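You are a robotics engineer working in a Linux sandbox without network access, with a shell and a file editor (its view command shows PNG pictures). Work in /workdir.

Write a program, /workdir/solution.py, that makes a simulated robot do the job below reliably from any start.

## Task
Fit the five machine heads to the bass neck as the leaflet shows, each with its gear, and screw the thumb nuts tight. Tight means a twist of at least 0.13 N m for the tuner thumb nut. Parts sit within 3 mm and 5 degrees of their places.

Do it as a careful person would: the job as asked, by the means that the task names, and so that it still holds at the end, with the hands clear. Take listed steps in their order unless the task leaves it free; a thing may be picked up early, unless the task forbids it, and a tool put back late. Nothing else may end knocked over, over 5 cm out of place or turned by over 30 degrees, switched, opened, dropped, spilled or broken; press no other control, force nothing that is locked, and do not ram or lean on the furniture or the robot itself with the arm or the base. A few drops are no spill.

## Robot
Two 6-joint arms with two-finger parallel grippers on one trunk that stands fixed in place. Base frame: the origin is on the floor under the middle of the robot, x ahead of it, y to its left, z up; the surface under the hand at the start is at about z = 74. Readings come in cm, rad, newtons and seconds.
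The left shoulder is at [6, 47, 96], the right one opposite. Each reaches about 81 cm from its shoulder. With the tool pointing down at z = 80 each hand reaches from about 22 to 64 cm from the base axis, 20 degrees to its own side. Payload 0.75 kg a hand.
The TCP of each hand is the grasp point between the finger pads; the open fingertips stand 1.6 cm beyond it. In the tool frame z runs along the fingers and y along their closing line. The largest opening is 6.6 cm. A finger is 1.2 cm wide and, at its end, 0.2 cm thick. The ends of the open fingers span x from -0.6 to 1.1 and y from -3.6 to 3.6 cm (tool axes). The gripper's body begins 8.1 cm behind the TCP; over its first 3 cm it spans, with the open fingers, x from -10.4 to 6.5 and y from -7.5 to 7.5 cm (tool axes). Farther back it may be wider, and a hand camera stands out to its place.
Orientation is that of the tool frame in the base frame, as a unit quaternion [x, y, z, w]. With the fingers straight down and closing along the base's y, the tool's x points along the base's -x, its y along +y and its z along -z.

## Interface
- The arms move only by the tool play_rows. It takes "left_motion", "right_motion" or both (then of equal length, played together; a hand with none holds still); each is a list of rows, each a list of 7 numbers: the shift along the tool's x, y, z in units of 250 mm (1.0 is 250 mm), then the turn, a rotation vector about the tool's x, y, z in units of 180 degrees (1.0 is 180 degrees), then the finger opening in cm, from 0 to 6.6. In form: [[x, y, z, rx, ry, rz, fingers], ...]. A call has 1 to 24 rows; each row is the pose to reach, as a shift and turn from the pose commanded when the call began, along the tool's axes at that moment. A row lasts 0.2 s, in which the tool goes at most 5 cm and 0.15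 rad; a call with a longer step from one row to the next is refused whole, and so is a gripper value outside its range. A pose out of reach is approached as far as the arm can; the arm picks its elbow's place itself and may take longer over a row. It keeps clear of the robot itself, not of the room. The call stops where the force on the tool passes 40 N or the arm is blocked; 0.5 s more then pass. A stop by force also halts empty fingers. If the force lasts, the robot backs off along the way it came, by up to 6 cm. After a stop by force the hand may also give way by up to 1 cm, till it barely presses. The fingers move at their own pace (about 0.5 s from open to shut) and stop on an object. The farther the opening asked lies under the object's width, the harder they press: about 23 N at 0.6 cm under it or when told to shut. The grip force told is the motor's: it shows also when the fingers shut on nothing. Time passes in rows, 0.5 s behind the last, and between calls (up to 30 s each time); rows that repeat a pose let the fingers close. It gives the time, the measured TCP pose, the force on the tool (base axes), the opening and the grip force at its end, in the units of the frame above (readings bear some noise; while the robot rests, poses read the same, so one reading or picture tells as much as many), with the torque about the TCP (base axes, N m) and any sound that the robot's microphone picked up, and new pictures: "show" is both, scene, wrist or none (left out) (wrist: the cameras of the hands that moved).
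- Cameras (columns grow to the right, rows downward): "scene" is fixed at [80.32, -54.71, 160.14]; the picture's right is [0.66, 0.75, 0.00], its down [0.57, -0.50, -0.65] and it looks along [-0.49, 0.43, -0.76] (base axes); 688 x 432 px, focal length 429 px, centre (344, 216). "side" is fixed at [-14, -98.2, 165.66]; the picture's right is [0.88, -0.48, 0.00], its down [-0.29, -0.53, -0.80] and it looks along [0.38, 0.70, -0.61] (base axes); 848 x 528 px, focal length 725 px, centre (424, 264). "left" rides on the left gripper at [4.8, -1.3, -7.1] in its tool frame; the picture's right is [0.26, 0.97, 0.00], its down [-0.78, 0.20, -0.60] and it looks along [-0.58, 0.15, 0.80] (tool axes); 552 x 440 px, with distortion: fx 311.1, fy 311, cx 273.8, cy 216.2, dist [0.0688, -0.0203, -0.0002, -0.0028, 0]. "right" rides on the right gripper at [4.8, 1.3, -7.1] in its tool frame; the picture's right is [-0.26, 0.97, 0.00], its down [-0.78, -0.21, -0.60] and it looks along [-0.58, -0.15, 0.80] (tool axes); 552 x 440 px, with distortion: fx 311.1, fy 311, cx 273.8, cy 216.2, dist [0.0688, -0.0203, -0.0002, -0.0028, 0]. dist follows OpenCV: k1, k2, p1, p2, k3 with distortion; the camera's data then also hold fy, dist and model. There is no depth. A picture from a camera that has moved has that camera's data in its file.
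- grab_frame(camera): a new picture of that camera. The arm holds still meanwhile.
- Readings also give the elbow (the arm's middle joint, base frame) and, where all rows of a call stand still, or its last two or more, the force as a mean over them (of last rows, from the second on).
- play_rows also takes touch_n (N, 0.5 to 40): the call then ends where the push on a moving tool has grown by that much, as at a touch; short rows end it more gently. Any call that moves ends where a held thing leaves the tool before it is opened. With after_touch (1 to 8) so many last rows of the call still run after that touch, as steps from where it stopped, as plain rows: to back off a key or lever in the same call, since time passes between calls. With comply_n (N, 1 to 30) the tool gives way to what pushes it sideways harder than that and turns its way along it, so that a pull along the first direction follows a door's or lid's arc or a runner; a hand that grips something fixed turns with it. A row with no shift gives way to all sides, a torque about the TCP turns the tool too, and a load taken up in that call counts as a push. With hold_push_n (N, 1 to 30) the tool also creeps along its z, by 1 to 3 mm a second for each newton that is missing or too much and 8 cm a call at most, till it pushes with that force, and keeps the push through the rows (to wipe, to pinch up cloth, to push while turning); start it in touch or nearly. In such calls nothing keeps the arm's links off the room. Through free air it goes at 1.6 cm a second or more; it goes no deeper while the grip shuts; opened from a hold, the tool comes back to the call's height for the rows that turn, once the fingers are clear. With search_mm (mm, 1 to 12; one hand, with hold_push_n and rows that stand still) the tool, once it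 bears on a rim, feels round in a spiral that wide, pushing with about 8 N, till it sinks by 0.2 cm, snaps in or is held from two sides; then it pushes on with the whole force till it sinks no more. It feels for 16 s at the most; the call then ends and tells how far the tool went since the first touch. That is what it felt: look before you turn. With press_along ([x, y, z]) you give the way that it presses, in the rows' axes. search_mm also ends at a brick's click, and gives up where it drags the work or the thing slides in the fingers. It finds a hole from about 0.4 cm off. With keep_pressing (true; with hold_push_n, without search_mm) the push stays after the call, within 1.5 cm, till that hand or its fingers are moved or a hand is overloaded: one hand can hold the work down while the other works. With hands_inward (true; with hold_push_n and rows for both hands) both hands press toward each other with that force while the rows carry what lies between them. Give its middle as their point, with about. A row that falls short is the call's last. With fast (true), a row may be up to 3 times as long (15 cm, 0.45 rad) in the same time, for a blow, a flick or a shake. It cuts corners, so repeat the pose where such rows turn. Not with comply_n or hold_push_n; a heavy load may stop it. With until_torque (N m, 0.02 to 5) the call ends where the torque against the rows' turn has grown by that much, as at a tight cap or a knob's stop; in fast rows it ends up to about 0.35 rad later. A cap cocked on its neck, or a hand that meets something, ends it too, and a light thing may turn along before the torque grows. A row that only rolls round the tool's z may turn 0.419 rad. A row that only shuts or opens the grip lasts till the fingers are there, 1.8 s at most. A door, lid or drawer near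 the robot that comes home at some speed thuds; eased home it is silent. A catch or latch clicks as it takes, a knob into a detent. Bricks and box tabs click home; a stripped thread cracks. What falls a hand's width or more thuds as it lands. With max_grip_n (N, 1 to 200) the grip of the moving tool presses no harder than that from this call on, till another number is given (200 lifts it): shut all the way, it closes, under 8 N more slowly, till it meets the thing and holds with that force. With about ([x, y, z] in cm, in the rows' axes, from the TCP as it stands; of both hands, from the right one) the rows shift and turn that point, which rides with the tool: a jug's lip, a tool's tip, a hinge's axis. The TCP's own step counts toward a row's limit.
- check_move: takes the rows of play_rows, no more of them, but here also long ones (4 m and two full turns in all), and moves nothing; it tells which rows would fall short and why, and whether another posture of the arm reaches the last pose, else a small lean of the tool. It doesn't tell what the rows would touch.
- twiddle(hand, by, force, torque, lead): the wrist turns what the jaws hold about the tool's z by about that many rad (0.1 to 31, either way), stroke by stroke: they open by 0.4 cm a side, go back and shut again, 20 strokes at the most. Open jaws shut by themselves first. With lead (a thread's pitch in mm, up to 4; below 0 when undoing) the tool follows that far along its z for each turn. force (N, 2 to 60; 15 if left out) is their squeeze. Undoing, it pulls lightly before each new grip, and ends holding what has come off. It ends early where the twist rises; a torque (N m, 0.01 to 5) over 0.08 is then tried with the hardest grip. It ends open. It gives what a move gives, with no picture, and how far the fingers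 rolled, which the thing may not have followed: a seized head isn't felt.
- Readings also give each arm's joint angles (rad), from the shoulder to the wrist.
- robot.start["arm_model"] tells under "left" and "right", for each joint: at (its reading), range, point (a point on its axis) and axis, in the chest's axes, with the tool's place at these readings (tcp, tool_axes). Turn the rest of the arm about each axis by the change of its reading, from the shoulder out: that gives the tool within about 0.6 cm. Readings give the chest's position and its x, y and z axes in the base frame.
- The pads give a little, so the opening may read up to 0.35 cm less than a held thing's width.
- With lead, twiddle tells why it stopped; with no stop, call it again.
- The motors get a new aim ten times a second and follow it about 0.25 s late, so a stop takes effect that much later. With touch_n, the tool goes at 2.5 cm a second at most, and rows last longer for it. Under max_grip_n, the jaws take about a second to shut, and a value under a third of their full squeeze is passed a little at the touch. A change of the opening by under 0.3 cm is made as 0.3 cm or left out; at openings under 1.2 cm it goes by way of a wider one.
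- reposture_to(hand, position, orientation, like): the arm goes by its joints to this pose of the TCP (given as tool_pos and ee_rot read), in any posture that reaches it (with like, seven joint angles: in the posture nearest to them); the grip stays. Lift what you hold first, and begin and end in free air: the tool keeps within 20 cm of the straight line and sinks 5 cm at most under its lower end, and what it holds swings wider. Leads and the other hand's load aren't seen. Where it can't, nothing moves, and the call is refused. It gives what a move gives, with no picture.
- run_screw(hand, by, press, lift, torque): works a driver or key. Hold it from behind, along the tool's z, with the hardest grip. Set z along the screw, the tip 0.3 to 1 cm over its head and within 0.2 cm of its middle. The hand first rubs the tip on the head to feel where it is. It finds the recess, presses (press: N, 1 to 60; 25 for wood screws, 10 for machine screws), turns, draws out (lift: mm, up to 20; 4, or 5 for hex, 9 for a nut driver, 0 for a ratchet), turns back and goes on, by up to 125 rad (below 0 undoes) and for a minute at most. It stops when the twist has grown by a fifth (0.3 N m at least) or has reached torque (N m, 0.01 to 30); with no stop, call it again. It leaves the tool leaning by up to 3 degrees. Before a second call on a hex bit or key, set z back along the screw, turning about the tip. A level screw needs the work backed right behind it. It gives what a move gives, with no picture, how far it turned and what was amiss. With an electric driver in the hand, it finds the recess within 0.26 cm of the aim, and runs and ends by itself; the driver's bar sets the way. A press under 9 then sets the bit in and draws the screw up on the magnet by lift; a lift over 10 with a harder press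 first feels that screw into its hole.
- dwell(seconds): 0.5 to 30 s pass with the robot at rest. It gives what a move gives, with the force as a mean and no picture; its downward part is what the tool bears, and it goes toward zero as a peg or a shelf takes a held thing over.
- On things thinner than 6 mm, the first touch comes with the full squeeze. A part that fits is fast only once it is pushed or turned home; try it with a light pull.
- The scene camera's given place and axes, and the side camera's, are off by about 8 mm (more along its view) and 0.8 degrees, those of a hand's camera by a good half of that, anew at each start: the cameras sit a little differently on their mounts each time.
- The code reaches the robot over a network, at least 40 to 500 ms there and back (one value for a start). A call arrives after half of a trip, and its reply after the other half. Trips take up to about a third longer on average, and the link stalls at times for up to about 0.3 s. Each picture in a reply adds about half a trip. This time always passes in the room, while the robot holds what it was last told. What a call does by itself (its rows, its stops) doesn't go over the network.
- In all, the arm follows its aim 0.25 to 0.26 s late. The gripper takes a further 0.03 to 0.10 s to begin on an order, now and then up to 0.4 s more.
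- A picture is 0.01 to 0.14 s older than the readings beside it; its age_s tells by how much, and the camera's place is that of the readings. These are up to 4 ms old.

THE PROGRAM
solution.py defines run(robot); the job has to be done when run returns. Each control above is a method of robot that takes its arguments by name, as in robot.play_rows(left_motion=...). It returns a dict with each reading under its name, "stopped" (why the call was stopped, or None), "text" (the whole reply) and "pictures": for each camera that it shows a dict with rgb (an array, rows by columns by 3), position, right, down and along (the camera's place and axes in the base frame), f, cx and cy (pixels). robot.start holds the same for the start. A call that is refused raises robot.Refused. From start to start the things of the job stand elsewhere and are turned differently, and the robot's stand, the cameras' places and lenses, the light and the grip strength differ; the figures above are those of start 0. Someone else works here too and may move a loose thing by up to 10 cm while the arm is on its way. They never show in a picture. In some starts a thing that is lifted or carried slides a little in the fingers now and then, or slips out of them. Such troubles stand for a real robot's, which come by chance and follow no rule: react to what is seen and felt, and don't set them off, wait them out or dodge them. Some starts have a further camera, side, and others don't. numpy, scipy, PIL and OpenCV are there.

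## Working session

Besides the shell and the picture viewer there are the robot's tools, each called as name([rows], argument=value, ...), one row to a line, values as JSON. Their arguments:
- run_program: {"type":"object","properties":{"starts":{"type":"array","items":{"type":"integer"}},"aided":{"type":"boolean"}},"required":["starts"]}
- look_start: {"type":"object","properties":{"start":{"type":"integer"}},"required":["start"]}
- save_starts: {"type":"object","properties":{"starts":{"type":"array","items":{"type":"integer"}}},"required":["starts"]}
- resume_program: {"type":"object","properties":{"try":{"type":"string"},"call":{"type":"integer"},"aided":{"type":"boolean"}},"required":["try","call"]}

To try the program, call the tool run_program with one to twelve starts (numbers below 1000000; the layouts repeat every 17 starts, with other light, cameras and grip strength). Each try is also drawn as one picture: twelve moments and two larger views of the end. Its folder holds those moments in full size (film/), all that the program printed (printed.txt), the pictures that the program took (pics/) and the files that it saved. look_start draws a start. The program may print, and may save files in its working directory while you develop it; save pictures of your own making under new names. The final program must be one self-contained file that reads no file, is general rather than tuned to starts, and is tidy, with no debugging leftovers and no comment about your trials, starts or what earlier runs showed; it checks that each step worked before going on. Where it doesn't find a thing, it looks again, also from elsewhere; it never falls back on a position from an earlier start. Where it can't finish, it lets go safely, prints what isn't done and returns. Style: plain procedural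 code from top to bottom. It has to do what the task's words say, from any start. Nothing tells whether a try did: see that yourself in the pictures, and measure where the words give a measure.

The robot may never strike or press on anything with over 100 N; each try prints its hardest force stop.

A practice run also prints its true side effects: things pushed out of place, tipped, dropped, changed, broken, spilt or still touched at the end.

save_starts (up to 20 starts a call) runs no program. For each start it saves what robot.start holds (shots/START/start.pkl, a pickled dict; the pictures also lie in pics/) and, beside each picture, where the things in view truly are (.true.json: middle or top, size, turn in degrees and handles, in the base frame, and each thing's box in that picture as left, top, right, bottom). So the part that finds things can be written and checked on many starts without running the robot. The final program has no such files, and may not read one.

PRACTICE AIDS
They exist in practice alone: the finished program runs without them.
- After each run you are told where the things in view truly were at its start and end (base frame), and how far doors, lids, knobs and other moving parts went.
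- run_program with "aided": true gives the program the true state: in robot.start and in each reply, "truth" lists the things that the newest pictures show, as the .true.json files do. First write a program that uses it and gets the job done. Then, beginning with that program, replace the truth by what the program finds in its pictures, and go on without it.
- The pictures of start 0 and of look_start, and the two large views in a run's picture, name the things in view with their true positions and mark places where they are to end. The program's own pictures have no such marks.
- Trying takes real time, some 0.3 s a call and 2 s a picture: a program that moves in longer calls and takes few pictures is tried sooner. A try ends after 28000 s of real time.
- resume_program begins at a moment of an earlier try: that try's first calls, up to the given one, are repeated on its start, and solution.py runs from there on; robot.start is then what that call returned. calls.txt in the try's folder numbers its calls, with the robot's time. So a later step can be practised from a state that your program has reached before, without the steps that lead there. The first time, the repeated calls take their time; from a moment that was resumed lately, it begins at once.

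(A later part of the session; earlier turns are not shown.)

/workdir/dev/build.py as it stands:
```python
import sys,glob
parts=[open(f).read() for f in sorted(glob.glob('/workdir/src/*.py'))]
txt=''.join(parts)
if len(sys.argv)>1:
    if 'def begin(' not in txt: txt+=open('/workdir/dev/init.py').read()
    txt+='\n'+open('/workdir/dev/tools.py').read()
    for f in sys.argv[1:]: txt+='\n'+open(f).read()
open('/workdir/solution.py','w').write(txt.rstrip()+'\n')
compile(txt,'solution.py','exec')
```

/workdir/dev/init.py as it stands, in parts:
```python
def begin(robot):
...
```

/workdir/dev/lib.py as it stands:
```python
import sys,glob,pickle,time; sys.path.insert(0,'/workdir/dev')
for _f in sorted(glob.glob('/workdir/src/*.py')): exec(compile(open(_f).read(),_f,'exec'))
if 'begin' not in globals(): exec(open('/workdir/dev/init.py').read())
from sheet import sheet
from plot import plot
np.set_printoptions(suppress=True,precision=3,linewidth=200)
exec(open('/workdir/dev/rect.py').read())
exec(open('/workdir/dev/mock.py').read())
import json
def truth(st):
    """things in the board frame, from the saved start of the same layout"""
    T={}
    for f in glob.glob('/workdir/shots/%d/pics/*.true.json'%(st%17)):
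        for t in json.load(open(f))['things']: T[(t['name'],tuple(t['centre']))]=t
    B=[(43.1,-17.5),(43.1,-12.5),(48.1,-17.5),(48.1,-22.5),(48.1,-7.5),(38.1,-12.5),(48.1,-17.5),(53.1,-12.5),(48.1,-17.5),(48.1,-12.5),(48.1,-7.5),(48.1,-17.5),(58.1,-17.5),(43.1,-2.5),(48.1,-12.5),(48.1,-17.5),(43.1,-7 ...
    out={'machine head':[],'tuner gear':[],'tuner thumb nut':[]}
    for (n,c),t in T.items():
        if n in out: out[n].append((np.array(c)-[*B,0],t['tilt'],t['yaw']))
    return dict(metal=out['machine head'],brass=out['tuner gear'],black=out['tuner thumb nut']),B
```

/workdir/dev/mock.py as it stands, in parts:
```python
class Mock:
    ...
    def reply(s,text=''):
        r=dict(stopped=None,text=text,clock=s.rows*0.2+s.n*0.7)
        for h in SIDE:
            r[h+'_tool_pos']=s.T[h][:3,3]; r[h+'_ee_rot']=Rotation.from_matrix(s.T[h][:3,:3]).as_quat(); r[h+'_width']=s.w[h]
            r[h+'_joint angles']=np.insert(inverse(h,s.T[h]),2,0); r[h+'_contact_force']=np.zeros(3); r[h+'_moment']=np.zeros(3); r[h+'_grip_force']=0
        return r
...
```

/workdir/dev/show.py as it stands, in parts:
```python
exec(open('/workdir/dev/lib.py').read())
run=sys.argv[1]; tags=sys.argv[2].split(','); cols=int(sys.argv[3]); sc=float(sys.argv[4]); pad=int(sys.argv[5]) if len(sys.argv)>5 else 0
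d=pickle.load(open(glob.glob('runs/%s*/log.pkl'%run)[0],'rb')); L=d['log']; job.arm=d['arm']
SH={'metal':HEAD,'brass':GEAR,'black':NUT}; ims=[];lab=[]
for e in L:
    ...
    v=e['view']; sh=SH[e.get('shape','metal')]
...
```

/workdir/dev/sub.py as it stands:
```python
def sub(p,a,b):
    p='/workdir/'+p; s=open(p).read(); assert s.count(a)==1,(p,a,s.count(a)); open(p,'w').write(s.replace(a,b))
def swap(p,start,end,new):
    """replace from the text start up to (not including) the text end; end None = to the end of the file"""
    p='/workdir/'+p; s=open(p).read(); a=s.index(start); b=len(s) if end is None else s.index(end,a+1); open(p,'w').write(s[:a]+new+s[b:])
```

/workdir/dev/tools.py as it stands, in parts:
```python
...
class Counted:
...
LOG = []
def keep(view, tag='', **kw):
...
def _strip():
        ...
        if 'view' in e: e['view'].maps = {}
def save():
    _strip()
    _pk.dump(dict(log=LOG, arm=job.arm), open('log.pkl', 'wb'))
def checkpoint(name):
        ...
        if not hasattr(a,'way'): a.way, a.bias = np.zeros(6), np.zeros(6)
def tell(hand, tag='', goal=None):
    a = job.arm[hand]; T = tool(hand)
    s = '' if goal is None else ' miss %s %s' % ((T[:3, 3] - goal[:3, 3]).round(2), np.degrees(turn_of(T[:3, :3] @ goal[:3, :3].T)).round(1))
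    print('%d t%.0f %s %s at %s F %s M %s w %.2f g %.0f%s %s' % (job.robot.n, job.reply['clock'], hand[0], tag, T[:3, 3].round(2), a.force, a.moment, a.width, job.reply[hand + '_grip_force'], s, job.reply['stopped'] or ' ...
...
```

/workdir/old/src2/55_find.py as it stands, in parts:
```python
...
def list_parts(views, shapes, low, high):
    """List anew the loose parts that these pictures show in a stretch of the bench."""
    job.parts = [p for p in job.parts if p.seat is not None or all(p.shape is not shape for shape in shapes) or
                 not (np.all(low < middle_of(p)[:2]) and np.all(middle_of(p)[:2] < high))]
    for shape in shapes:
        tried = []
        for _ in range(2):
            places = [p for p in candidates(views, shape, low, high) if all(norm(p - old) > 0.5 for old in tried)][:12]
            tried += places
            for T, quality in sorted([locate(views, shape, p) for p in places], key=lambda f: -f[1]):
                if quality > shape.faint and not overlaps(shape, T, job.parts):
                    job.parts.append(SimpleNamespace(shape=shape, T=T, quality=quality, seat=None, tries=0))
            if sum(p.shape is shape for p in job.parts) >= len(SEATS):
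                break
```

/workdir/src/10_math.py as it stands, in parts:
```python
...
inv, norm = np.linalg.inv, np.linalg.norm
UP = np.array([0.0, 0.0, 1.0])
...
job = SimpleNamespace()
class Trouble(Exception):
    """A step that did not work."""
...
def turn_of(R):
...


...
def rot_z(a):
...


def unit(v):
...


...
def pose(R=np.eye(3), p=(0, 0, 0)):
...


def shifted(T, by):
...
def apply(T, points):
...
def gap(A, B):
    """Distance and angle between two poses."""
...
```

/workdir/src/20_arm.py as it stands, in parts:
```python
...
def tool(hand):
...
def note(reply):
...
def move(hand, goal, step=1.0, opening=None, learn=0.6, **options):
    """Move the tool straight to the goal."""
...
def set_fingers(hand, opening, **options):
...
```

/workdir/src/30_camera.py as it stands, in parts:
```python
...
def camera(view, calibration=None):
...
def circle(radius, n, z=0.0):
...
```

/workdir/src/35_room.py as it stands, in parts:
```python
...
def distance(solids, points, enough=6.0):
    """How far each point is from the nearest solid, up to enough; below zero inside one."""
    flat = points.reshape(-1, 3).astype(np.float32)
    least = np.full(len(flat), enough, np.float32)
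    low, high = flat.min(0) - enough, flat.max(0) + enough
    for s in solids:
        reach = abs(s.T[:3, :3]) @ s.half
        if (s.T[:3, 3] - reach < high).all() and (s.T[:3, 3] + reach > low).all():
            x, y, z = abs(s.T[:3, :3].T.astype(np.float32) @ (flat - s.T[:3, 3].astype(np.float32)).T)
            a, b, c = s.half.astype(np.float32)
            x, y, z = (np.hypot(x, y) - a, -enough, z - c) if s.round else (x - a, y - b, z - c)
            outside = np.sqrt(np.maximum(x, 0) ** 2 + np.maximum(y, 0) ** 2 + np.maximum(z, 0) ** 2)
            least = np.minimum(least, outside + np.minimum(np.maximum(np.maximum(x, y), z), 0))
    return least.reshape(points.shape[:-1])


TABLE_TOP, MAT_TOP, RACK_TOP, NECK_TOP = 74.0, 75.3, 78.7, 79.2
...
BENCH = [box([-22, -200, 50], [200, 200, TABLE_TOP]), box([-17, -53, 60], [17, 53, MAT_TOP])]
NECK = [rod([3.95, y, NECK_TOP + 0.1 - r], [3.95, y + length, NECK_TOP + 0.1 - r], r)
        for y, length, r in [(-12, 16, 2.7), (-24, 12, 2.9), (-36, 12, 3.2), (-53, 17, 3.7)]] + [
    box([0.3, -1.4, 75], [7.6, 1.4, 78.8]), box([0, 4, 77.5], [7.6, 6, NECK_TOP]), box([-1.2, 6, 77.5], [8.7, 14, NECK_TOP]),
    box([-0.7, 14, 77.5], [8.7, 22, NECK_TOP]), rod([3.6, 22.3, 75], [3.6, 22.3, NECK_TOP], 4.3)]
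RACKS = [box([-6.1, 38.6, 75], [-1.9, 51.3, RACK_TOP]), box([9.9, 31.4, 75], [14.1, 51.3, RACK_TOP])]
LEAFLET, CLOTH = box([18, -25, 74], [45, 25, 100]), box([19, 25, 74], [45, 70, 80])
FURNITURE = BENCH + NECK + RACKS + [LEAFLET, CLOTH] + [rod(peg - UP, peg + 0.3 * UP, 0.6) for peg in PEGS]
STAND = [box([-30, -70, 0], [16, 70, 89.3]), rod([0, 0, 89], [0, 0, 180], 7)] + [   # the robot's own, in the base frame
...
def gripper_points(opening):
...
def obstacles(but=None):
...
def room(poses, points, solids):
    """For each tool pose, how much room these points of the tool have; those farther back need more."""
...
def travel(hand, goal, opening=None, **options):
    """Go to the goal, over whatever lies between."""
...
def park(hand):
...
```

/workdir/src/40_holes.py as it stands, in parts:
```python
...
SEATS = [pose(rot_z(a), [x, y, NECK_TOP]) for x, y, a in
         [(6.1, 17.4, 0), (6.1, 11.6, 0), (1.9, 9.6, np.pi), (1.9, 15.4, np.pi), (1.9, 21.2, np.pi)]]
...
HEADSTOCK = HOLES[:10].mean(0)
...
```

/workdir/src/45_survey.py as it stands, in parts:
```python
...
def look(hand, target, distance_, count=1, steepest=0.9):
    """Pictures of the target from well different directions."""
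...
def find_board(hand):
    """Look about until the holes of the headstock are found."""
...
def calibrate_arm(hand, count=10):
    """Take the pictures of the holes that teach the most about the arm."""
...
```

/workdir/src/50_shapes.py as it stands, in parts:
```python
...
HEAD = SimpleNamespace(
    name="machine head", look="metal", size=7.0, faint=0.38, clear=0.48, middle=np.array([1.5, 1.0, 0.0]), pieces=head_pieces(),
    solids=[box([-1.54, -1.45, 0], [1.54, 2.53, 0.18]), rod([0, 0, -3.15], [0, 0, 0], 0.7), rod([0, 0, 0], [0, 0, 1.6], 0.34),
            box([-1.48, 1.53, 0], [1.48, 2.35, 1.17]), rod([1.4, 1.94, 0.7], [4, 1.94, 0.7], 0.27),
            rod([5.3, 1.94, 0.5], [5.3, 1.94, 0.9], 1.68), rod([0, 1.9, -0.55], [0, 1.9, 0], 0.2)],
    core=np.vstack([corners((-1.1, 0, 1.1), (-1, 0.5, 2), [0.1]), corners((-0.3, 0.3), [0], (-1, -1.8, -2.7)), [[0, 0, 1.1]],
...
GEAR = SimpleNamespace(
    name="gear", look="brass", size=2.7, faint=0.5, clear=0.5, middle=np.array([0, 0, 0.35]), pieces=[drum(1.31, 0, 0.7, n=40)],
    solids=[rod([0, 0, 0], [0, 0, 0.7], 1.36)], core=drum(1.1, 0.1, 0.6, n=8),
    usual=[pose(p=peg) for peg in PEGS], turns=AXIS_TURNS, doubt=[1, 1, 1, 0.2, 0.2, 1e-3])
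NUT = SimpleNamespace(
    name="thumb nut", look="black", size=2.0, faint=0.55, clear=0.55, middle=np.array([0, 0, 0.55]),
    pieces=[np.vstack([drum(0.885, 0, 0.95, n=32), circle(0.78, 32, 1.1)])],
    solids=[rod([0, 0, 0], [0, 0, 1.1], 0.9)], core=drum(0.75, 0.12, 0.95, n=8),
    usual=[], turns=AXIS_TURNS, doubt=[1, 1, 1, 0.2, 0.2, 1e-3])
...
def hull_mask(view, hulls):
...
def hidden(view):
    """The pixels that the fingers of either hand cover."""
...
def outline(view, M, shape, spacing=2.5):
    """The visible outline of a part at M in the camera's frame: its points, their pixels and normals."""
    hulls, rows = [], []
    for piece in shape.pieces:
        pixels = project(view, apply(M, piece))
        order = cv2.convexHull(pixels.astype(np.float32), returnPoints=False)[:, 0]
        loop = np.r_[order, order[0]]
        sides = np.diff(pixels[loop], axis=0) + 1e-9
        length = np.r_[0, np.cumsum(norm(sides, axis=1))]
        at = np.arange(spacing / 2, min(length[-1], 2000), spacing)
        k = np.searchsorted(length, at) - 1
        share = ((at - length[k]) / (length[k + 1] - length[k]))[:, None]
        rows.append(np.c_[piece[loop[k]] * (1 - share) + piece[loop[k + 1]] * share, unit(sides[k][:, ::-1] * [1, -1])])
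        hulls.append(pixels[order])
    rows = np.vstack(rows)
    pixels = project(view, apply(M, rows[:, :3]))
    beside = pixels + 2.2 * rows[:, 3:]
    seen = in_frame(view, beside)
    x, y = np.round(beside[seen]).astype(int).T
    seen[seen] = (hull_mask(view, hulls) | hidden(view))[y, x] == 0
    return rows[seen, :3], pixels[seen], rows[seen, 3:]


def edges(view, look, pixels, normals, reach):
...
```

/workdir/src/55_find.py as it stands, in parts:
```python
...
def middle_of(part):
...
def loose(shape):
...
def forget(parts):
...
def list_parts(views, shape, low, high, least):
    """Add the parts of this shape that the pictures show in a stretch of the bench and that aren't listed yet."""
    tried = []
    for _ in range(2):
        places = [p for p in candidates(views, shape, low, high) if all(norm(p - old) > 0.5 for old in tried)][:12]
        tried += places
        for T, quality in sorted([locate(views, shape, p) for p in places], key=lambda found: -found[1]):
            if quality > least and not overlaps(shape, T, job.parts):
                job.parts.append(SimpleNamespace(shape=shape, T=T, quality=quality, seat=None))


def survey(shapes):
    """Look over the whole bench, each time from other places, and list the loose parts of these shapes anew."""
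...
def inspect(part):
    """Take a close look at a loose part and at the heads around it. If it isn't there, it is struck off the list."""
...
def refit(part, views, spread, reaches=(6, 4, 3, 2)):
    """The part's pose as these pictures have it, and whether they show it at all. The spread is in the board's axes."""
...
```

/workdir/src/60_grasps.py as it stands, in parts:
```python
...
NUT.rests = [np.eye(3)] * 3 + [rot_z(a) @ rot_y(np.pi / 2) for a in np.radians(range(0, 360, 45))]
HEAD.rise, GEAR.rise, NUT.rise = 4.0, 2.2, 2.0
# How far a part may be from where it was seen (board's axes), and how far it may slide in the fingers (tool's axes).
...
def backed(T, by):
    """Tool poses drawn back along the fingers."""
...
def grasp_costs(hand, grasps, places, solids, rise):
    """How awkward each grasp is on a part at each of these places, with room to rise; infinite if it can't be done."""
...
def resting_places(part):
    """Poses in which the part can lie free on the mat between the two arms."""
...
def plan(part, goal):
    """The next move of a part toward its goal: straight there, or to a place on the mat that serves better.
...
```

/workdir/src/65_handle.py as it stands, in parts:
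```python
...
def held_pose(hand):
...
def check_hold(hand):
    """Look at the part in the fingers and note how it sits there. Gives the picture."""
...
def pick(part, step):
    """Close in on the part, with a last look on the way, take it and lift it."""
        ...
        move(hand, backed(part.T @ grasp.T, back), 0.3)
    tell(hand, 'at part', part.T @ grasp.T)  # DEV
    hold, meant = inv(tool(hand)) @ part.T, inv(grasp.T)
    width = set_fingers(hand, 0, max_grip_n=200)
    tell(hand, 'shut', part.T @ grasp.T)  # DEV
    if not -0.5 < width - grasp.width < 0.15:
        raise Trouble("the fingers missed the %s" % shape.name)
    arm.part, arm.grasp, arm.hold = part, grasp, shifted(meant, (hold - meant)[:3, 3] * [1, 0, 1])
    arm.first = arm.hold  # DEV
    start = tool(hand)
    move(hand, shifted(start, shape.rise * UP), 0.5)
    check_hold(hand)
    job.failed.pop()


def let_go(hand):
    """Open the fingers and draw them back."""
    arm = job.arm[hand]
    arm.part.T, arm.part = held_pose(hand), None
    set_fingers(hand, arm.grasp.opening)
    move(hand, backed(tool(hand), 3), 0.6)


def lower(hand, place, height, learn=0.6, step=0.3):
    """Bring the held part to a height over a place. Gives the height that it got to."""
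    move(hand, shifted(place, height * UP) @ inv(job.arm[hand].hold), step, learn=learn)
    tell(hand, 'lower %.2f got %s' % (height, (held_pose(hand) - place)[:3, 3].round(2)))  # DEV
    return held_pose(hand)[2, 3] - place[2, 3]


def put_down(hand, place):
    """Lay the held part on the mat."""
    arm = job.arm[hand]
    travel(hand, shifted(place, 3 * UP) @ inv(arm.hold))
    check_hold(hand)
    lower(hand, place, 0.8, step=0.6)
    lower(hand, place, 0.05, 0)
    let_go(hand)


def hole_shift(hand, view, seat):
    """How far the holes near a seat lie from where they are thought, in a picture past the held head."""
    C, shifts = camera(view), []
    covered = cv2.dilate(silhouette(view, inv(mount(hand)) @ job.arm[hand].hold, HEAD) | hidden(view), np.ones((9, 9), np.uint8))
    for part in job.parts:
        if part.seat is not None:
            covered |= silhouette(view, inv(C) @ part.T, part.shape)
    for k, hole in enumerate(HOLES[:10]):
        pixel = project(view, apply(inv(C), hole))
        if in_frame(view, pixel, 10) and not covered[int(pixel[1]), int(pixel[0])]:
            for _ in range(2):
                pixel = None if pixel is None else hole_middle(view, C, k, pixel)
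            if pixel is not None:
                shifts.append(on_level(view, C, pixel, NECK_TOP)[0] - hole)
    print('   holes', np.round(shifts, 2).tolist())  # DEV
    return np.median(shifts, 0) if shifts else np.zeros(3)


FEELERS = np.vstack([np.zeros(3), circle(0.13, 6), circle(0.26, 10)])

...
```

View /workdir/v/a.png

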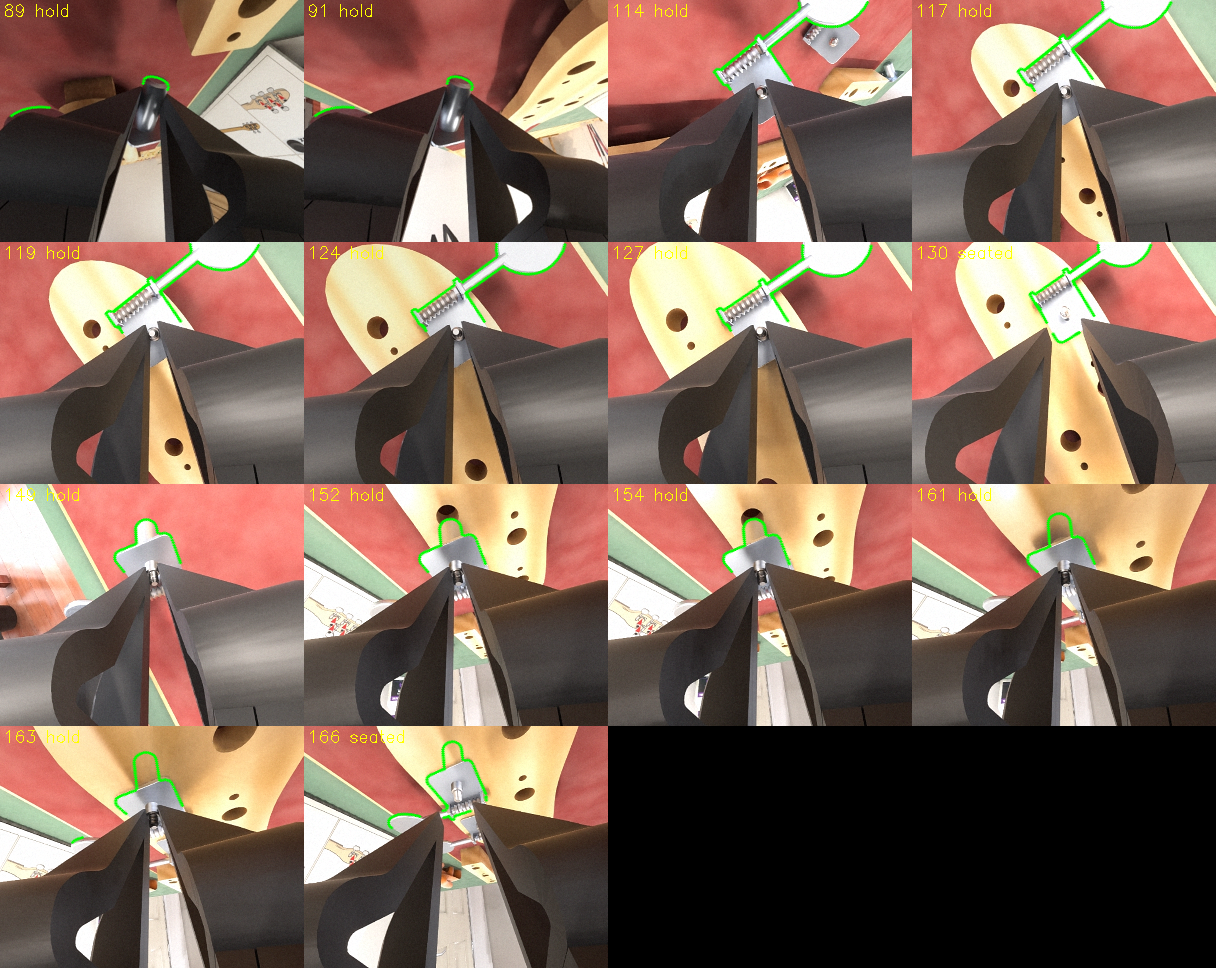

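```bash
cd /workdir && python3 - <<'E'
import sys; sys.path.insert(0,'/workdir/dev')
from sub import *
sub('src/50_shapes.py','''    seen[seen] = (hull_mask(view, hulls) | hidden(view))[y, x] == 0
''','''    seen[seen] = (hull_mask(view, hulls) | hidden(view))[y, x] == 0
    C, local = camera(view), apply(M, rows[:, :3])
    seen &= distance(WOOD, apply(C, local - unit(local) * np.array([0.3, 1.2, 2.5])[:, None, None]), 0.1).min(0) > -0.15
''')
sub('src/50_shapes.py','''    rows = np.vstack(rows)
''','''    rows = np.vstack(rows + [np.zeros((1, 5))])
''') if 0 else None
sub('src/35_room.py','''FURNITURE = BENCH + NECK + RACKS + [''','''WOOD = BENCH[1:] + NECK[4:] + RACKS
FURNITURE = BENCH + NECK + RACKS + [''')
sub('src/35_room.py','low, high = flat.min(0) - enough, flat.max(0) + enough','low, high = flat.min(0, initial=1e6) - enough, flat.max(0, initial=-1e6) + enough')
sub('src/55_find.py','quality=quality, seat=None))','quality=quality, seat=None, tries=0))')
swap('src/65_handle.py','def let_go','def hole_shift','''def let_go(hand):
    """Open the fingers and draw them back."""
    arm = job.arm[hand]
    arm.part.T, arm.part = held_pose(hand), None
    set_fingers(hand, arm.grasp.opening)
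    move(hand, backed(tool(hand), 3), 0.6)


def lower(hand, place, height, learn=0.6, step=0.3):
    """Bring the held part to a height over a place. Gives the height that it got to."""
    move(hand, shifted(place, height * UP) @ inv(job.arm[hand].hold), step, learn=learn)
    tell(hand, 'lower %.2f got %s' % (height, (held_pose(hand) - place)[:3, 3].round(2)))  # DEV
    return held_pose(hand)[2, 3] - place[2, 3]


def hover(hand, place, height):
    """Bring the held part well over a place and ease it down to the height."""
    for above in (0.2, 0.1, 0.0):
        lower(hand, place, height + above)
        if norm((held_pose(hand) - place)[:3, 3] - (height + above) * UP) < 0.1:
            break


def put_down(hand, place):
    """Lay the held part on the mat."""
    arm = job.arm[hand]
    travel(hand, shifted(place, 3 * UP) @ inv(arm.hold))
    check_hold(hand)
    lower(hand, place, 0.8, step=0.6)
    lower(hand, place, 0.0, 0)
    let_go(hand)


''')
swap('src/65_handle.py','FEELERS =',None,'''FEELERS = np.vstack([np.zeros(3), circle(0.14, 6)[[0, 3, 1, 4, 2, 5]], circle(0.27, 10)])


def feel_in(hand, place, rim, depth):
    """Lower the held part through the height at which it may catch, trying round about until it goes in."""
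    for k, offset in enumerate(FEELERS):
        there = shifted(place, offset)
        if k:
            lower(hand, there, rim + 0.6, 0)
        if k % 4 == 3:
            check_hold(hand)
        hover(hand, there, rim + 0.2)
        if lower(hand, there, rim - depth - 0.15, 0, 0.15) < rim - depth + 0.1:
            return there
    raise Trouble("the %s doesn't go in" % job.arm[hand].part.shape.name)


def insert_head(hand, place, seat):
    """Put the post through its hole and the pin into the small one."""
    travel(hand, shifted(place, HEAD.rise * UP) @ inv(job.arm[hand].hold))
    check_hold(hand)
    lower(hand, place, 3.8)
    place = shifted(place, hole_shift(hand, check_hold(hand)))
    feel_in(hand, place, 3.15, 0.55)
    for height in (1.7, 0.8):
        lower(hand, place, height, 0.3)
    for yaw in (0, 0.05, -0.05, 0.1, -0.1):
        if lower(hand, place @ pose(rot_z(yaw)), -0.2 - 3 * abs(yaw), 0, 0.15) < 0.22:
            break
    let_go(hand)


def over_stud(hand, place, seat):
    """Bring the held gear or nut over a stud. Gives its place by where the picture shows that machine head."""
    arm, head = job.arm[hand], fitted(HEAD, seat)
    travel(hand, shifted(place, arm.part.shape.rise * UP) @ inv(arm.hold))
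    lower(hand, place, arm.part.shape.rise - 0.2)
    view = check_hold(hand)
    T, quality = refit(head, [view], [0.08, 0.08, 0.04, 0.002, 0.002, 0.02], (4, 3, 2))
    keep(view, 'stud', H=T); print('   stud q %.2f' % quality, (T - head.T)[:3, 3].round(2))  # DEV
    return shifted(place, (T - head.T)[:3, 3]) if quality > 0.5 else place


def insert_gear(hand, place, seat):
    """Thread the gear onto the stud and let it slide down."""
    place = over_stud(hand, place, seat)
    feel_in(hand, place, 0.55, 0.35)
    let_go(hand)
''')
sub('src/65_handle.py','def hole_shift(hand, view, seat):','def hole_shift(hand, view):')
sub('src/60_grasps.py','HEAD.rise, GEAR.rise, NUT.rise = 4.0, 2.2, 2.0','HEAD.rise, GEAR.rise, NUT.rise = 4.0, 1.8, 1.6')
open('/workdir/src/80_job.py','w').write('''

# ---------------------------------------------------------------- the job

# Height over the headstock at which each part ends, and at which the fingers let it go.
HEAD.level, HEAD.release, HEAD.insert = 0.0, 0.0, insert_head
GEAR.level, GEAR.release, GEAR.insert = 0.17, 1.0, insert_gear


def fitted(shape, seat):
    return next((part for part in job.parts if part.shape is shape and part.seat == seat), None)


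def seat_pose(shape, seat, height):
    base = SEATS[seat] if shape is HEAD else pose(p=[*fitted(HEAD, seat).T[:2, 3], NECK_TOP])
    return shifted(base, height * UP)


def check_seat(part, seat, hand):
    """Look at a part from two sides and note it as fitted if it sits as it should."""
    shape, goal = part.shape, seat_pose(part.shape, seat, part.shape.level)
    views = look(hand, apply(goal, shape.middle), 16 if shape is HEAD else 13, 2)
    part.T = shifted(goal, 0.25 * UP)
    part.T, quality = refit(part, views, [0.3, 0.3, 0.5, 0.05, 0.05, 0.05], (10, 8, 6, 4, 3, 2))
    off, angle = (part.T - goal)[:3, 3], gap(part.T, goal)[1] if shape is HEAD else np.arccos(min(part.T[2, 2], 1))
    [keep(v, 'seat', H=part.T, shape=shape.look) for v in views]; print('SEAT', shape.name, seat, off.round(2), np.degrees(turn_of(inv(goal) @ part.T)).round(1), 'q %.2f' % quality)  # DEV
    if quality < 0.45 or norm(off[:2]) > 0.3 or off[2] > 0.25 or angle > 0.1:
        raise Trouble("the %s doesn't sit right" % shape.name)
    part.seat = seat


def free_hands():
    """After a mishap: lay down what a hand still holds and draw the hands back."""
    for hand, arm in job.arm.items():
        if arm.part and arm.width < 0.25:
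            forget([arm.part])
            arm.part = None
        if arm.part:
            shape = arm.part.shape
            move(hand, shifted(tool(hand), max(NECK_TOP + 4.5 - held_pose(hand)[2, 3], 0) * UP))
            places = (resting_places(arm.part)[:, None] @ shape.spins).reshape(-1, 4, 4)
            costs = grasp_costs(hand, [arm.grasp], shifted(places, 0.1 * UP), obstacles(), 3)[:, 0]
            put_down(hand, places[costs.argmin()] if np.isfinite(costs.min()) else arm.origin)
        elif room(tool(hand)[None], gripper_points(arm.width), obstacles())[0] < 1:
            set_fingers(hand, max(arm.opening, arm.width + 1))
            move(hand, backed(tool(hand), 3))


def fit_part(shape, seat):
    """Fit one part to a seat."""
    for _ in range(12):
        if not loose(shape):
            survey([shape])
        if not loose(shape):
            continue
        part = min(loose(shape), key=lambda p: norm(middle_of(p) - HEADSTOCK) + 15 * p.tries)
        try:
            for _ in range(4):
                inspect(part)
                step = plan(part, seat_pose(shape, seat, shape.release))
                print('PLAN', job.robot.n, shape.name, seat, step.hand, step.grasp.name, np.degrees(np.arcsin(step.grasp.T[2, 0] if step.grasp.name != 'post' else 0)).round(), step.start[:3, 3].round(1), 'tilt', np.degrees(np.arccos(step.start[2, 2].clip(-1, 1))).round(), step.end[:3, 3].round(1), step.cost.round(2), 'q %.2f' % part.quality)  # DEV
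                pick(part, step)
                if step.last:
                    shape.insert(step.hand, step.end, seat)
                    check_seat(part, seat, step.hand)
                    return
                put_down(step.hand, step.end)
        except Trouble as trouble:
            print("Trying again:", trouble)
            part.tries += 1
            free_hands()
    raise Trouble("a %s can't be fitted" % shape.name)
''')
sub('src/65_handle.py','''    arm.first = arm.hold  # DEV
    start = tool(hand)
    move(hand, shifted(start, shape.rise * UP), 0.5)
''','''    arm.first = arm.hold  # DEV
    arm.origin = part.T
    move(hand, shifted(tool(hand), shape.rise * UP), 0.5)
''')
E
cat > exp/e15.py <<'E'
def run(robot):
    begin(Counted(robot))
    try:
        park('right'); find_board('left'); calibrate_arm('left')
        job.arm['right'].calibration[12:15]=job.arm['left'].calibration[12:15]
        park('left'); find_board('right'); calibrate_arm('right')
        survey([HEAD,GEAR,NUT])
        for a in job.arm.values(): a.views=a.views[:1]
        checkpoint('over')
        for p in job.parts: print(p.shape.name,middle_of(p).round(1),round(p.quality,2))
        for shape in (HEAD, GEAR):
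            for seat in range(5):
                fit_part(shape, seat)
            checkpoint(shape.look)
    finally:
        save()
        print('\n'*400)
E
python3 dev/build.py exp/e15.py
```

```text
(no output)
```

run_program(starts=[5,9,0])

```text
start 5: the program crashed; ended at 146 s after 72 calls; force stops 0; side effects: none; picture: runs/029_start5/film.png
truly, at the start (base frame, cm): machine head middle [50.9, 43.9, 75.1], turned -163.0 degrees; tuner gear middle [31.9, -16.0, 76.4], turned -90.0 degrees; machine head middle [36.8, 23.4, 76.5], turned -111.0 degrees; tuner gear middle [31.9, -21.6, 76.4], turned -90.0 degrees; machine head middle [48.3, 23.0, 77.8], turned 135.0 degrees; tuner gear middle [31.9, -27.2, 76.4], turned -90.0 degrees; machine head middle [33.2, 47.3, 75.2], turned 74.0 degrees; tuner gear middle [31.9, -32.8, 76.4], turned -90.0 degrees; machine head middle [22.3, 6.4, 75.8], turned -121.0 degrees; tuner gear middle [31.9, -38.4, 76.4], turned -90.0 degrees; tuner thumb nut middle [27.0, -5.8, 75.8], turned 24.0 degrees; tuner thumb nut middle [36.9, -22.9, 75.8], turned -174.0 degrees; tuner thumb nut middle [47.4, -12.4, 75.8], turned -123.0 degrees; tuner thumb nut middle [26.4, -14.4, 75.8], turned 69.0 degrees; tuner thumb nut middle [28.0, -40.3, 75.8], turned -95.0 degrees; neck work board middle [38.1, -12.5, 76.3], turned -90.0 degrees
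truly, at the end (base frame, cm): machine head middle [50.9, 43.9, 75.1], turned -163.0 degrees; tuner gear middle [31.9, -16.0, 76.4], turned -90.0 degrees; machine head middle [36.8, 23.4, 76.5], turned -111.0 degrees; tuner gear middle [31.9, -21.6, 76.4], turned -90.0 degrees; machine head middle [48.3, 23.0, 77.8], turned 135.0 degrees; tuner gear middle [31.9, -27.2, 76.4], turned -90.0 degrees; machine head middle [33.2, 47.3, 75.2], turned 74.0 degrees; tuner gear middle [31.9, -32.8, 76.4], turned -90.0 degrees; machine head middle [22.3, 6.4, 75.8], turned -121.0 degrees; tuner gear middle [31.9, -38.4, 76.4], turned -90.0 degrees; tuner thumb nut middle [27.0, -5.8, 75.8], turned 24.0 degrees; tuner thumb nut middle [36.9, -22.9, 75.8], turned -174.0 degrees; tuner thumb nut middle [47.4, -12.4, 75.8], turned -123.0 degrees; tuner thumb nut middle [26.4, -14.4, 75.8], turned 69.0 degrees; tuner thumb nut middle [28.0, -40.3, 75.8], turned -95.0 degrees; flannel middle [66.5, 28.3, 76.0], its own corners [[66.0, 38.6, 74.1], [59.9, 27.6, 74.2], [67.0, 15.9, 75.4], [73.5, 38.0, 74.1]], 30% lying open

















































































































































































































































































































































































































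Traceback (most recent call last):
  File "solution.py", line 1487, in run
    checkpoint('over')
    ~~~~~~~~~~^^^^^^^^
  File "solution.py", line 1461, in checkpoint
    _pk.dump(dict(job=d, n=job.robot.n), open('cp_%s.pkl' % name, 'wb'))
    ~~~~~~~~^^^^^^^^^^^^^^^^^^^^^^^^^^^^^^^^^^^^^^^^^^^^^^^^^^^^^^^^^^^^
_pickle.PicklingError: Can't pickle <function insert_head at 0x7ff64fedaac0>: import of module '<run_path>' failed

start 9: the program crashed; ended at 153 s after 72 calls; force stops 0; side effects: none; picture: runs/029_start9/film.png
truly, at the start (base frame, cm): machine head middle [62.2, 44.7, 75.2], turned 29.0 degrees; tuner gear middle [41.9, -16.0, 76.4], turned -90.0 degrees; machine head middle [57.4, 28.2, 77.9], turned -90.0 degrees; tuner gear middle [41.9, -21.6, 76.4], turned -90.0 degrees; machine head middle [57.4, 21.0, 77.9], turned -90.0 degrees; tuner gear middle [41.9, -27.2, 76.4], turned -90.0 degrees; machine head middle [44.0, 46.0, 75.2], turned 58.0 degrees; tuner gear middle [41.9, -32.8, 76.4], turned -90.0 degrees; machine head middle [40.8, 21.9, 76.5], turned -149.0 degrees; tuner gear middle [41.9, -38.4, 76.4], turned -90.0 degrees; tuner thumb nut middle [59.9, -5.3, 75.8], turned -117.0 degrees; tuner thumb nut middle [43.1, -10.2, 75.8], turned -81.0 degrees; tuner thumb nut middle [41.3, -2.0, 75.8], turned 147.0 degrees; tuner thumb nut middle [56.3, -27.4, 75.8], turned -75.0 degrees; tuner thumb nut middle [37.8, -45.0, 75.8], turned 66.0 degrees; neck work board middle [48.1, -12.5, 76.3], turned -90.0 degrees
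truly, at the end (base frame, cm): machine head middle [62.2, 44.7, 75.2], turned 29.0 degrees; tuner gear middle [41.9, -16.0, 76.4], turned -90.0 degrees; machine head middle [57.4, 28.2, 77.9], turned -90.0 degrees; tuner gear middle [41.9, -21.6, 76.4], turned -90.0 degrees; machine head middle [57.4, 21.0, 77.9], turned -90.0 degrees; tuner gear middle [41.9, -27.2, 76.4], turned -90.0 degrees; machine head middle [44.0, 46.0, 75.2], turned 58.0 degrees; tuner gear middle [41.9, -32.8, 76.4], turned -90.0 degrees; machine head middle [40.8, 21.9, 76.5], turned -149.0 degrees; tuner gear middle [41.9, -38.4, 76.4], turned -90.0 degrees; tuner thumb nut middle [59.9, -5.3, 75.8], turned -117.0 degrees; tuner thumb nut middle [43.1, -10.2, 75.8], turned -81.0 degrees; tuner thumb nut middle [41.3, -2.0, 75.8], turned 147.0 degrees; tuner thumb nut middle [56.3, -27.4, 75.8], turned -75.0 degrees; tuner thumb nut middle [37.8, -45.0, 75.8], turned 66.0 degrees; flannel middle [76.5, 28.3, 76.0], its own corners [[76.0, 38.6, 74.1], [69.9, 27.6, 74.2], [77.0, 15.9, 75.4], [83.5, 38.0, 74.1]], 30% lying open

















































































































































































































































































































































































































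Traceback (most recent call last):
  File "solution.py", line 1487, in run
    checkpoint('over')
    ~~~~~~~~~~^^^^^^^^
  File "solution.py", line 1461, in checkpoint
    _pk.dump(dict(job=d, n=job.robot.n), open('cp_%s.pkl' % name, 'wb'))
    ~~~~~~~~^^^^^^^^^^^^^^^^^^^^^^^^^^^^^^^^^^^^^^^^^^^^^^^^^^^^^^^^^^^^
_pickle.PicklingError: Can't pickle <function insert_head at 0x7f960f19eac0>: import of module '<run_path>' failed

start 0: the program crashed; ended at 133 s after 69 calls; force stops 0; side effects: none; picture: runs/029_start0/film.png
truly, at the start (base frame, cm): machine head middle [43.2, 39.9, 75.2], turned 135.0 degrees; tuner gear middle [36.9, -21.0, 76.4], turned -90.0 degrees; machine head middle [50.1, 26.8, 76.5], turned 110.0 degrees; tuner gear middle [36.9, -26.6, 76.4], turned -90.0 degrees; machine head middle [34.9, 2.4, 76.5], turned -120.0 degrees; tuner gear middle [36.9, -32.2, 76.4], turned -90.0 degrees; machine head middle [34.3, 33.2, 75.6], turned -36.0 degrees; tuner gear middle [36.9, -37.8, 76.4], turned -90.0 degrees; machine head middle [37.0, 16.7, 76.5], turned 176.0 degrees; tuner gear middle [36.9, -43.4, 76.4], turned -90.0 degrees; tuner thumb nut middle [36.4, -9.4, 75.8], turned -165.0 degrees; tuner thumb nut middle [53.8, -21.8, 75.8], turned 47.0 degrees; tuner thumb nut middle [29.3, -8.7, 75.8], turned 109.0 degrees; tuner thumb nut middle [43.0, -35.1, 75.8], turned -118.0 degrees; tuner thumb nut middle [43.1, -48.1, 75.8], turned -50.0 degrees; neck work board middle [43.1, -17.5, 76.3], turned -90.0 degrees
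truly, at the end (base frame, cm): machine head middle [43.2, 39.9, 75.2], turned 135.0 degrees; tuner gear middle [36.9, -21.0, 76.4], turned -90.0 degrees; machine head middle [50.1, 26.8, 76.5], turned 110.0 degrees; tuner gear middle [36.9, -26.6, 76.4], turned -90.0 degrees; machine head middle [34.9, 2.4, 76.5], turned -120.0 degrees; tuner gear middle [36.9, -32.2, 76.4], turned -90.0 degrees; machine head middle [34.3, 33.2, 75.6], turned -36.0 degrees; tuner gear middle [36.9, -37.8, 76.4], turned -90.0 degrees; machine head middle [37.0, 16.7, 76.5], turned 176.0 degrees; tuner gear middle [36.9, -43.4, 76.4], turned -90.0 degrees; tuner thumb nut middle [36.4, -9.4, 75.8], turned -165.0 degrees; tuner thumb nut middle [53.8, -21.8, 75.8], turned 47.0 degrees; tuner thumb nut middle [29.3, -8.7, 75.8], turned 109.0 degrees; tuner thumb nut middle [43.0, -35.1, 75.8], turned -118.0 degrees; tuner thumb nut middle [43.1, -48.1, 75.8], turned -50.0 degrees; flannel middle [71.5, 23.4, 76.0], its own corners [[71.0, 33.6, 74.1], [64.9, 22.6, 74.2], [72.0, 10.9, 75.4], [78.5, 33.0, 74.1]], 30% lying open

















































































































































































































































































































































































































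Traceback (most recent call last):
  File "solution.py", line 1487, in run
    checkpoint('over')
    ~~~~~~~~~~^^^^^^^^
  File "solution.py", line 1461, in checkpoint
    _pk.dump(dict(job=d, n=job.robot.n), open('cp_%s.pkl' % name, 'wb'))
    ~~~~~~~~^^^^^^^^^^^^^^^^^^^^^^^^^^^^^^^^^^^^^^^^^^^^^^^^^^^^^^^^^^^^
_pickle.PicklingError: Can't pickle <function insert_head at 0x7f9cd0c96ac0>: import of module '<run_path>' failed
```

```bash
cd /workdir && python3 - <<'E'
import sys; sys.path.insert(0,'/workdir/dev')
from sub import *
swap('dev/tools.py','def save():','def tell(','''_out = open('out.txt', 'w')
_print = print
def print(*a, **k):
    _print(*a, **k, file=_out); _out.flush()
class _P(_pk.Pickler):
    def persistent_id(s, o):
        for sh in (HEAD, GEAR, NUT):
            if o is sh: return sh.look
class _U(_pk.Unpickler):
    def persistent_load(s, i): return dict(metal=HEAD, brass=GEAR, black=NUT)[i]
def save():
    _strip()
    arms = {h: SimpleNamespace(**{**vars(a), 'part': None}) for h, a in job.arm.items()}
    log = [dict(e, view=SimpleNamespace(**{**vars(e['view']), 'rgb': cv2.imencode('.jpg', e['view'].rgb, [1, 97, cv2.IMWRITE_JPEG_SAMPLING_FACTOR, cv2.IMWRITE_JPEG_SAMPLING_FACTOR_444])[1]})) if 'view' in e else e for e in LOG]
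    _pk.dump(dict(log=log, arm=arms), open('log.pkl', 'wb'))
def checkpoint(name):
    _strip()
    d = {k: v for k, v in vars(job).items() if k not in ('robot', 'reply')}
    with open('cp_%s.pkl' % name, 'wb') as f: _P(f).dump(dict(job=d, n=job.robot.n))
    print('checkpoint', name, 'call', job.robot.n, 'clock', job.reply['clock'])
def restore(robot, path):
    d = _U(open(path, 'rb')).load()
    vars(job).update(d['job'])
    job.robot = Counted(robot, d['n'])
    for p in job.parts: p.shape = dict(metal=HEAD, brass=GEAR, black=NUT)[p.shape.look]
    note(robot.start)
    if not hasattr(job, 'failed'): job.failed, job.random = [], np.random.default_rng(0)
def guarded(f):
    import traceback
    def run(robot):
        try: f(robot)
        except Exception as e:
            print(traceback.format_exc()); _print('FAILED', repr(e))
        finally: save()
    return run
''')
s=open('/workdir/dev/lib.py').read()
s+='''
def load(run):
    d=pickle.load(open(glob.glob('/workdir/runs/%s*/log.pkl'%run)[0],'rb')); job.arm=d['arm']; job.parts=[]
    for e in d['log']:
        if 'view' in e and e['view'].rgb.ndim<3: e['view'].rgb=cv2.imdecode(e['view'].rgb,1)
    return d['log']
SH={'metal':HEAD,'brass':GEAR,'black':NUT}
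class _U(pickle.Unpickler):
    def persistent_load(s, i): return SH[i]
def load_cp(path):
    vars(job).update(_U(open(glob.glob('/workdir/runs/'+path)[0],'rb')).load()['job'])
'''
open('/workdir/dev/lib.py','w').write(s)
sub('dev/show.py',"d=pickle.load(open(glob.glob('runs/%s*/log.pkl'%run)[0],'rb')); L=d['log']; job.arm=d['arm']","L=load(run)")
E
cat > exp/e15.py <<'E'
@guarded
def run(robot):
    begin(Counted(robot))
    park('right'); find_board('left'); calibrate_arm('left')
    job.arm['right'].calibration[12:15]=job.arm['left'].calibration[12:15]
    park('left'); find_board('right'); calibrate_arm('right')
    survey([HEAD,GEAR,NUT])
    for a in job.arm.values(): a.views=a.views[:1]
    checkpoint('over')
    for p in job.parts: print(p.shape.name,middle_of(p).round(1),round(p.quality,2))
    for shape in (HEAD, GEAR):
        for seat in range(5):
            fit_part(shape, seat)
        checkpoint(shape.look)
E
python3 dev/build.py exp/e15.py; df -h /workdir | tail -1; du -sh runs
```

```text
/dev/vda        252G  3.2G   78G   4% /
1.5G	runs
```

run_program(starts=[5,9,0])

```text
start 5: the program ran to its end; ended at 1220 s after 599 calls; force stops 0; side effects: none; picture: runs/030_start5/film.png
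truly, at the start (base frame, cm): machine head middle [50.9, 43.9, 75.1], turned -163.0 degrees; tuner gear middle [31.9, -16.0, 76.4], turned -90.0 degrees; machine head middle [36.8, 23.4, 76.5], turned -111.0 degrees; tuner gear middle [31.9, -21.6, 76.4], turned -90.0 degrees; machine head middle [48.3, 23.0, 77.8], turned 135.0 degrees; tuner gear middle [31.9, -27.2, 76.4], turned -90.0 degrees; machine head middle [33.2, 47.3, 75.2], turned 74.0 degrees; tuner gear middle [31.9, -32.8, 76.4], turned -90.0 degrees; machine head middle [22.3, 6.4, 75.8], turned -121.0 degrees; tuner gear middle [31.9, -38.4, 76.4], turned -90.0 degrees; tuner thumb nut middle [27.0, -5.8, 75.8], turned 24.0 degrees; tuner thumb nut middle [36.9, -22.9, 75.8], turned -174.0 degrees; tuner thumb nut middle [47.4, -12.4, 75.8], turned -123.0 degrees; tuner thumb nut middle [26.4, -14.4, 75.8], turned 69.0 degrees; tuner thumb nut middle [28.0, -40.3, 75.8], turned -95.0 degrees; neck work board middle [38.1, -12.5, 76.3], turned -90.0 degrees
truly, at the end (base frame, cm): machine head middle [37.4, 1.7, 78.4], turned -90.0 degrees; tuner gear middle [44.3, 4.9, 79.7], turned -152.0 degrees; machine head middle [47.0, 0.1, 78.4], turned 90.0 degrees; tuner gear middle [44.3, -0.9, 79.7], turned -16.0 degrees; machine head middle [47.0, 5.9, 78.4], turned 89.0 degrees; tuner gear middle [40.1, -3.0, 79.7], turned -22.0 degrees; machine head middle [37.4, 7.7, 78.4], turned -93.0 degrees; tuner gear middle [40.1, 2.8, 79.7], turned 158.0 degrees; machine head middle [37.4, -4.0, 78.4], turned -91.0 degrees; tuner gear middle [40.1, 8.6, 79.7], turned 102.0 degrees; tuner thumb nut middle [27.0, -5.8, 75.8], turned 24.0 degrees; tuner thumb nut middle [36.9, -22.9, 75.8], turned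 -174.0 degrees; tuner thumb nut middle [47.4, -12.4, 75.8], turned -123.0 degrees; tuner thumb nut middle [26.4, -14.4, 75.8], turned 69.0 degrees; tuner thumb nut middle [28.0, -40.3, 75.8], turned -95.0 degrees; neck work board middle [38.1, -12.5, 76.3], turned -90.0 degrees

start 9: the program ran to its end; ended at 1803 s after 878 calls; force stops 0; side effects: none; picture: runs/030_start9/film.png
truly, at the start (base frame, cm): machine head middle [62.2, 44.7, 75.2], turned 29.0 degrees; tuner gear middle [41.9, -16.0, 76.4], turned -90.0 degrees; machine head middle [57.4, 28.2, 77.9], turned -90.0 degrees; tuner gear middle [41.9, -21.6, 76.4], turned -90.0 degrees; machine head middle [57.4, 21.0, 77.9], turned -90.0 degrees; tuner gear middle [41.9, -27.2, 76.4], turned -90.0 degrees; machine head middle [44.0, 46.0, 75.2], turned 58.0 degrees; tuner gear middle [41.9, -32.8, 76.4], turned -90.0 degrees; machine head middle [40.8, 21.9, 76.5], turned -149.0 degrees; tuner gear middle [41.9, -38.4, 76.4], turned -90.0 degrees; tuner thumb nut middle [59.9, -5.3, 75.8], turned -117.0 degrees; tuner thumb nut middle [43.1, -10.2, 75.8], turned -81.0 degrees; tuner thumb nut middle [41.3, -2.0, 75.8], turned 147.0 degrees; tuner thumb nut middle [56.3, -27.4, 75.8], turned -75.0 degrees; tuner thumb nut middle [37.8, -45.0, 75.8], turned 66.0 degrees; neck work board middle [48.1, -12.5, 76.3], turned -90.0 degrees
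truly, at the end (base frame, cm): machine head middle [47.4, 2.1, 78.4], turned -93.0 degrees; tuner gear middle [54.3, 5.0, 79.7], turned 8.0 degrees; machine head middle [57.1, 6.0, 78.4], turned 90.0 degrees; tuner gear middle [54.3, -0.8, 79.7], turned 39.0 degrees; machine head middle [47.5, -3.9, 78.4], turned -90.0 degrees; tuner gear middle [50.2, -2.8, 79.7], turned -180.0 degrees; machine head middle [47.5, 7.8, 78.4], turned -93.0 degrees; tuner gear middle [50.2, 3.0, 79.7], turned 120.0 degrees; machine head middle [57.1, 0.1, 78.4], turned 88.0 degrees; tuner gear middle [50.2, 8.8, 79.7], turned 80.0 degrees; tuner thumb nut middle [59.9, -5.3, 75.8], turned -117.0 degrees; tuner thumb nut middle [43.1, -10.2, 75.8], turned -81.0 degrees; tuner thumb nut middle [41.3, -2.0, 75.8], turned 147.0 degrees; tuner thumb nut middle [56.3, -27.4, 75.8], turned -75.0 degrees; tuner thumb nut middle [37.8, -45.0, 75.8], turned 66.0 degrees; bass neck middle [51.9, -25.8, 77.9], turned -90.0 degrees
FAILED Trouble("a gear can't be fitted")

start 0: the program ran to its end; ended at 678 s after 294 calls; force stops 0; side effects: none; picture: runs/030_start0/film.png
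truly, at the start (base frame, cm): machine head middle [43.2, 39.9, 75.2], turned 135.0 degrees; tuner gear middle [36.9, -21.0, 76.4], turned -90.0 degrees; machine head middle [50.1, 26.8, 76.5], turned 110.0 degrees; tuner gear middle [36.9, -26.6, 76.4], turned -90.0 degrees; machine head middle [34.9, 2.4, 76.5], turned -120.0 degrees; tuner gear middle [36.9, -32.2, 76.4], turned -90.0 degrees; machine head middle [34.3, 33.2, 75.6], turned -36.0 degrees; tuner gear middle [36.9, -37.8, 76.4], turned -90.0 degrees; machine head middle [37.0, 16.7, 76.5], turned 176.0 degrees; tuner gear middle [36.9, -43.4, 76.4], turned -90.0 degrees; tuner thumb nut middle [36.4, -9.4, 75.8], turned -165.0 degrees; tuner thumb nut middle [53.8, -21.8, 75.8], turned 47.0 degrees; tuner thumb nut middle [29.3, -8.7, 75.8], turned 109.0 degrees; tuner thumb nut middle [43.0, -35.1, 75.8], turned -118.0 degrees; tuner thumb nut middle [43.1, -48.1, 75.8], turned -50.0 degrees; neck work board middle [43.1, -17.5, 76.3], turned -90.0 degrees
truly, at the end (base frame, cm): machine head middle [43.2, 39.9, 75.2], turned 135.0 degrees; tuner gear middle [36.9, -21.0, 76.4], turned -90.0 degrees; machine head middle [49.5, 27.1, 76.5], turned 114.0 degrees; tuner gear middle [36.9, -26.6, 76.4], turned -90.0 degrees; machine head middle [51.9, 1.0, 78.4], turned 90.0 degrees; tuner gear middle [36.9, -32.2, 76.4], turned -90.0 degrees; machine head middle [38.7, -6.7, 78.0], turned -177.0 degrees; tuner gear middle [36.9, -37.8, 76.4], turned -90.0 degrees; machine head middle [51.9, -4.7, 78.4], turned 92.0 degrees; tuner gear middle [36.9, -43.4, 76.4], turned -90.0 degrees; tuner thumb nut middle [36.4, -9.4, 75.8], turned -165.0 degrees; tuner thumb nut middle [53.8, -21.8, 75.8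], turned 47.0 degrees; tuner thumb nut middle [29.3, -8.7, 75.8], turned 109.0 degrees; tuner thumb nut middle [43.0, -35.1, 75.8], turned -118.0 degrees; tuner thumb nut middle [43.1, -48.1, 75.8], turned -50.0 degrees; neck work board middle [43.1, -17.5, 76.3], turned -90.0 degrees
FAILED Trouble("a machine head can't be fitted")
```

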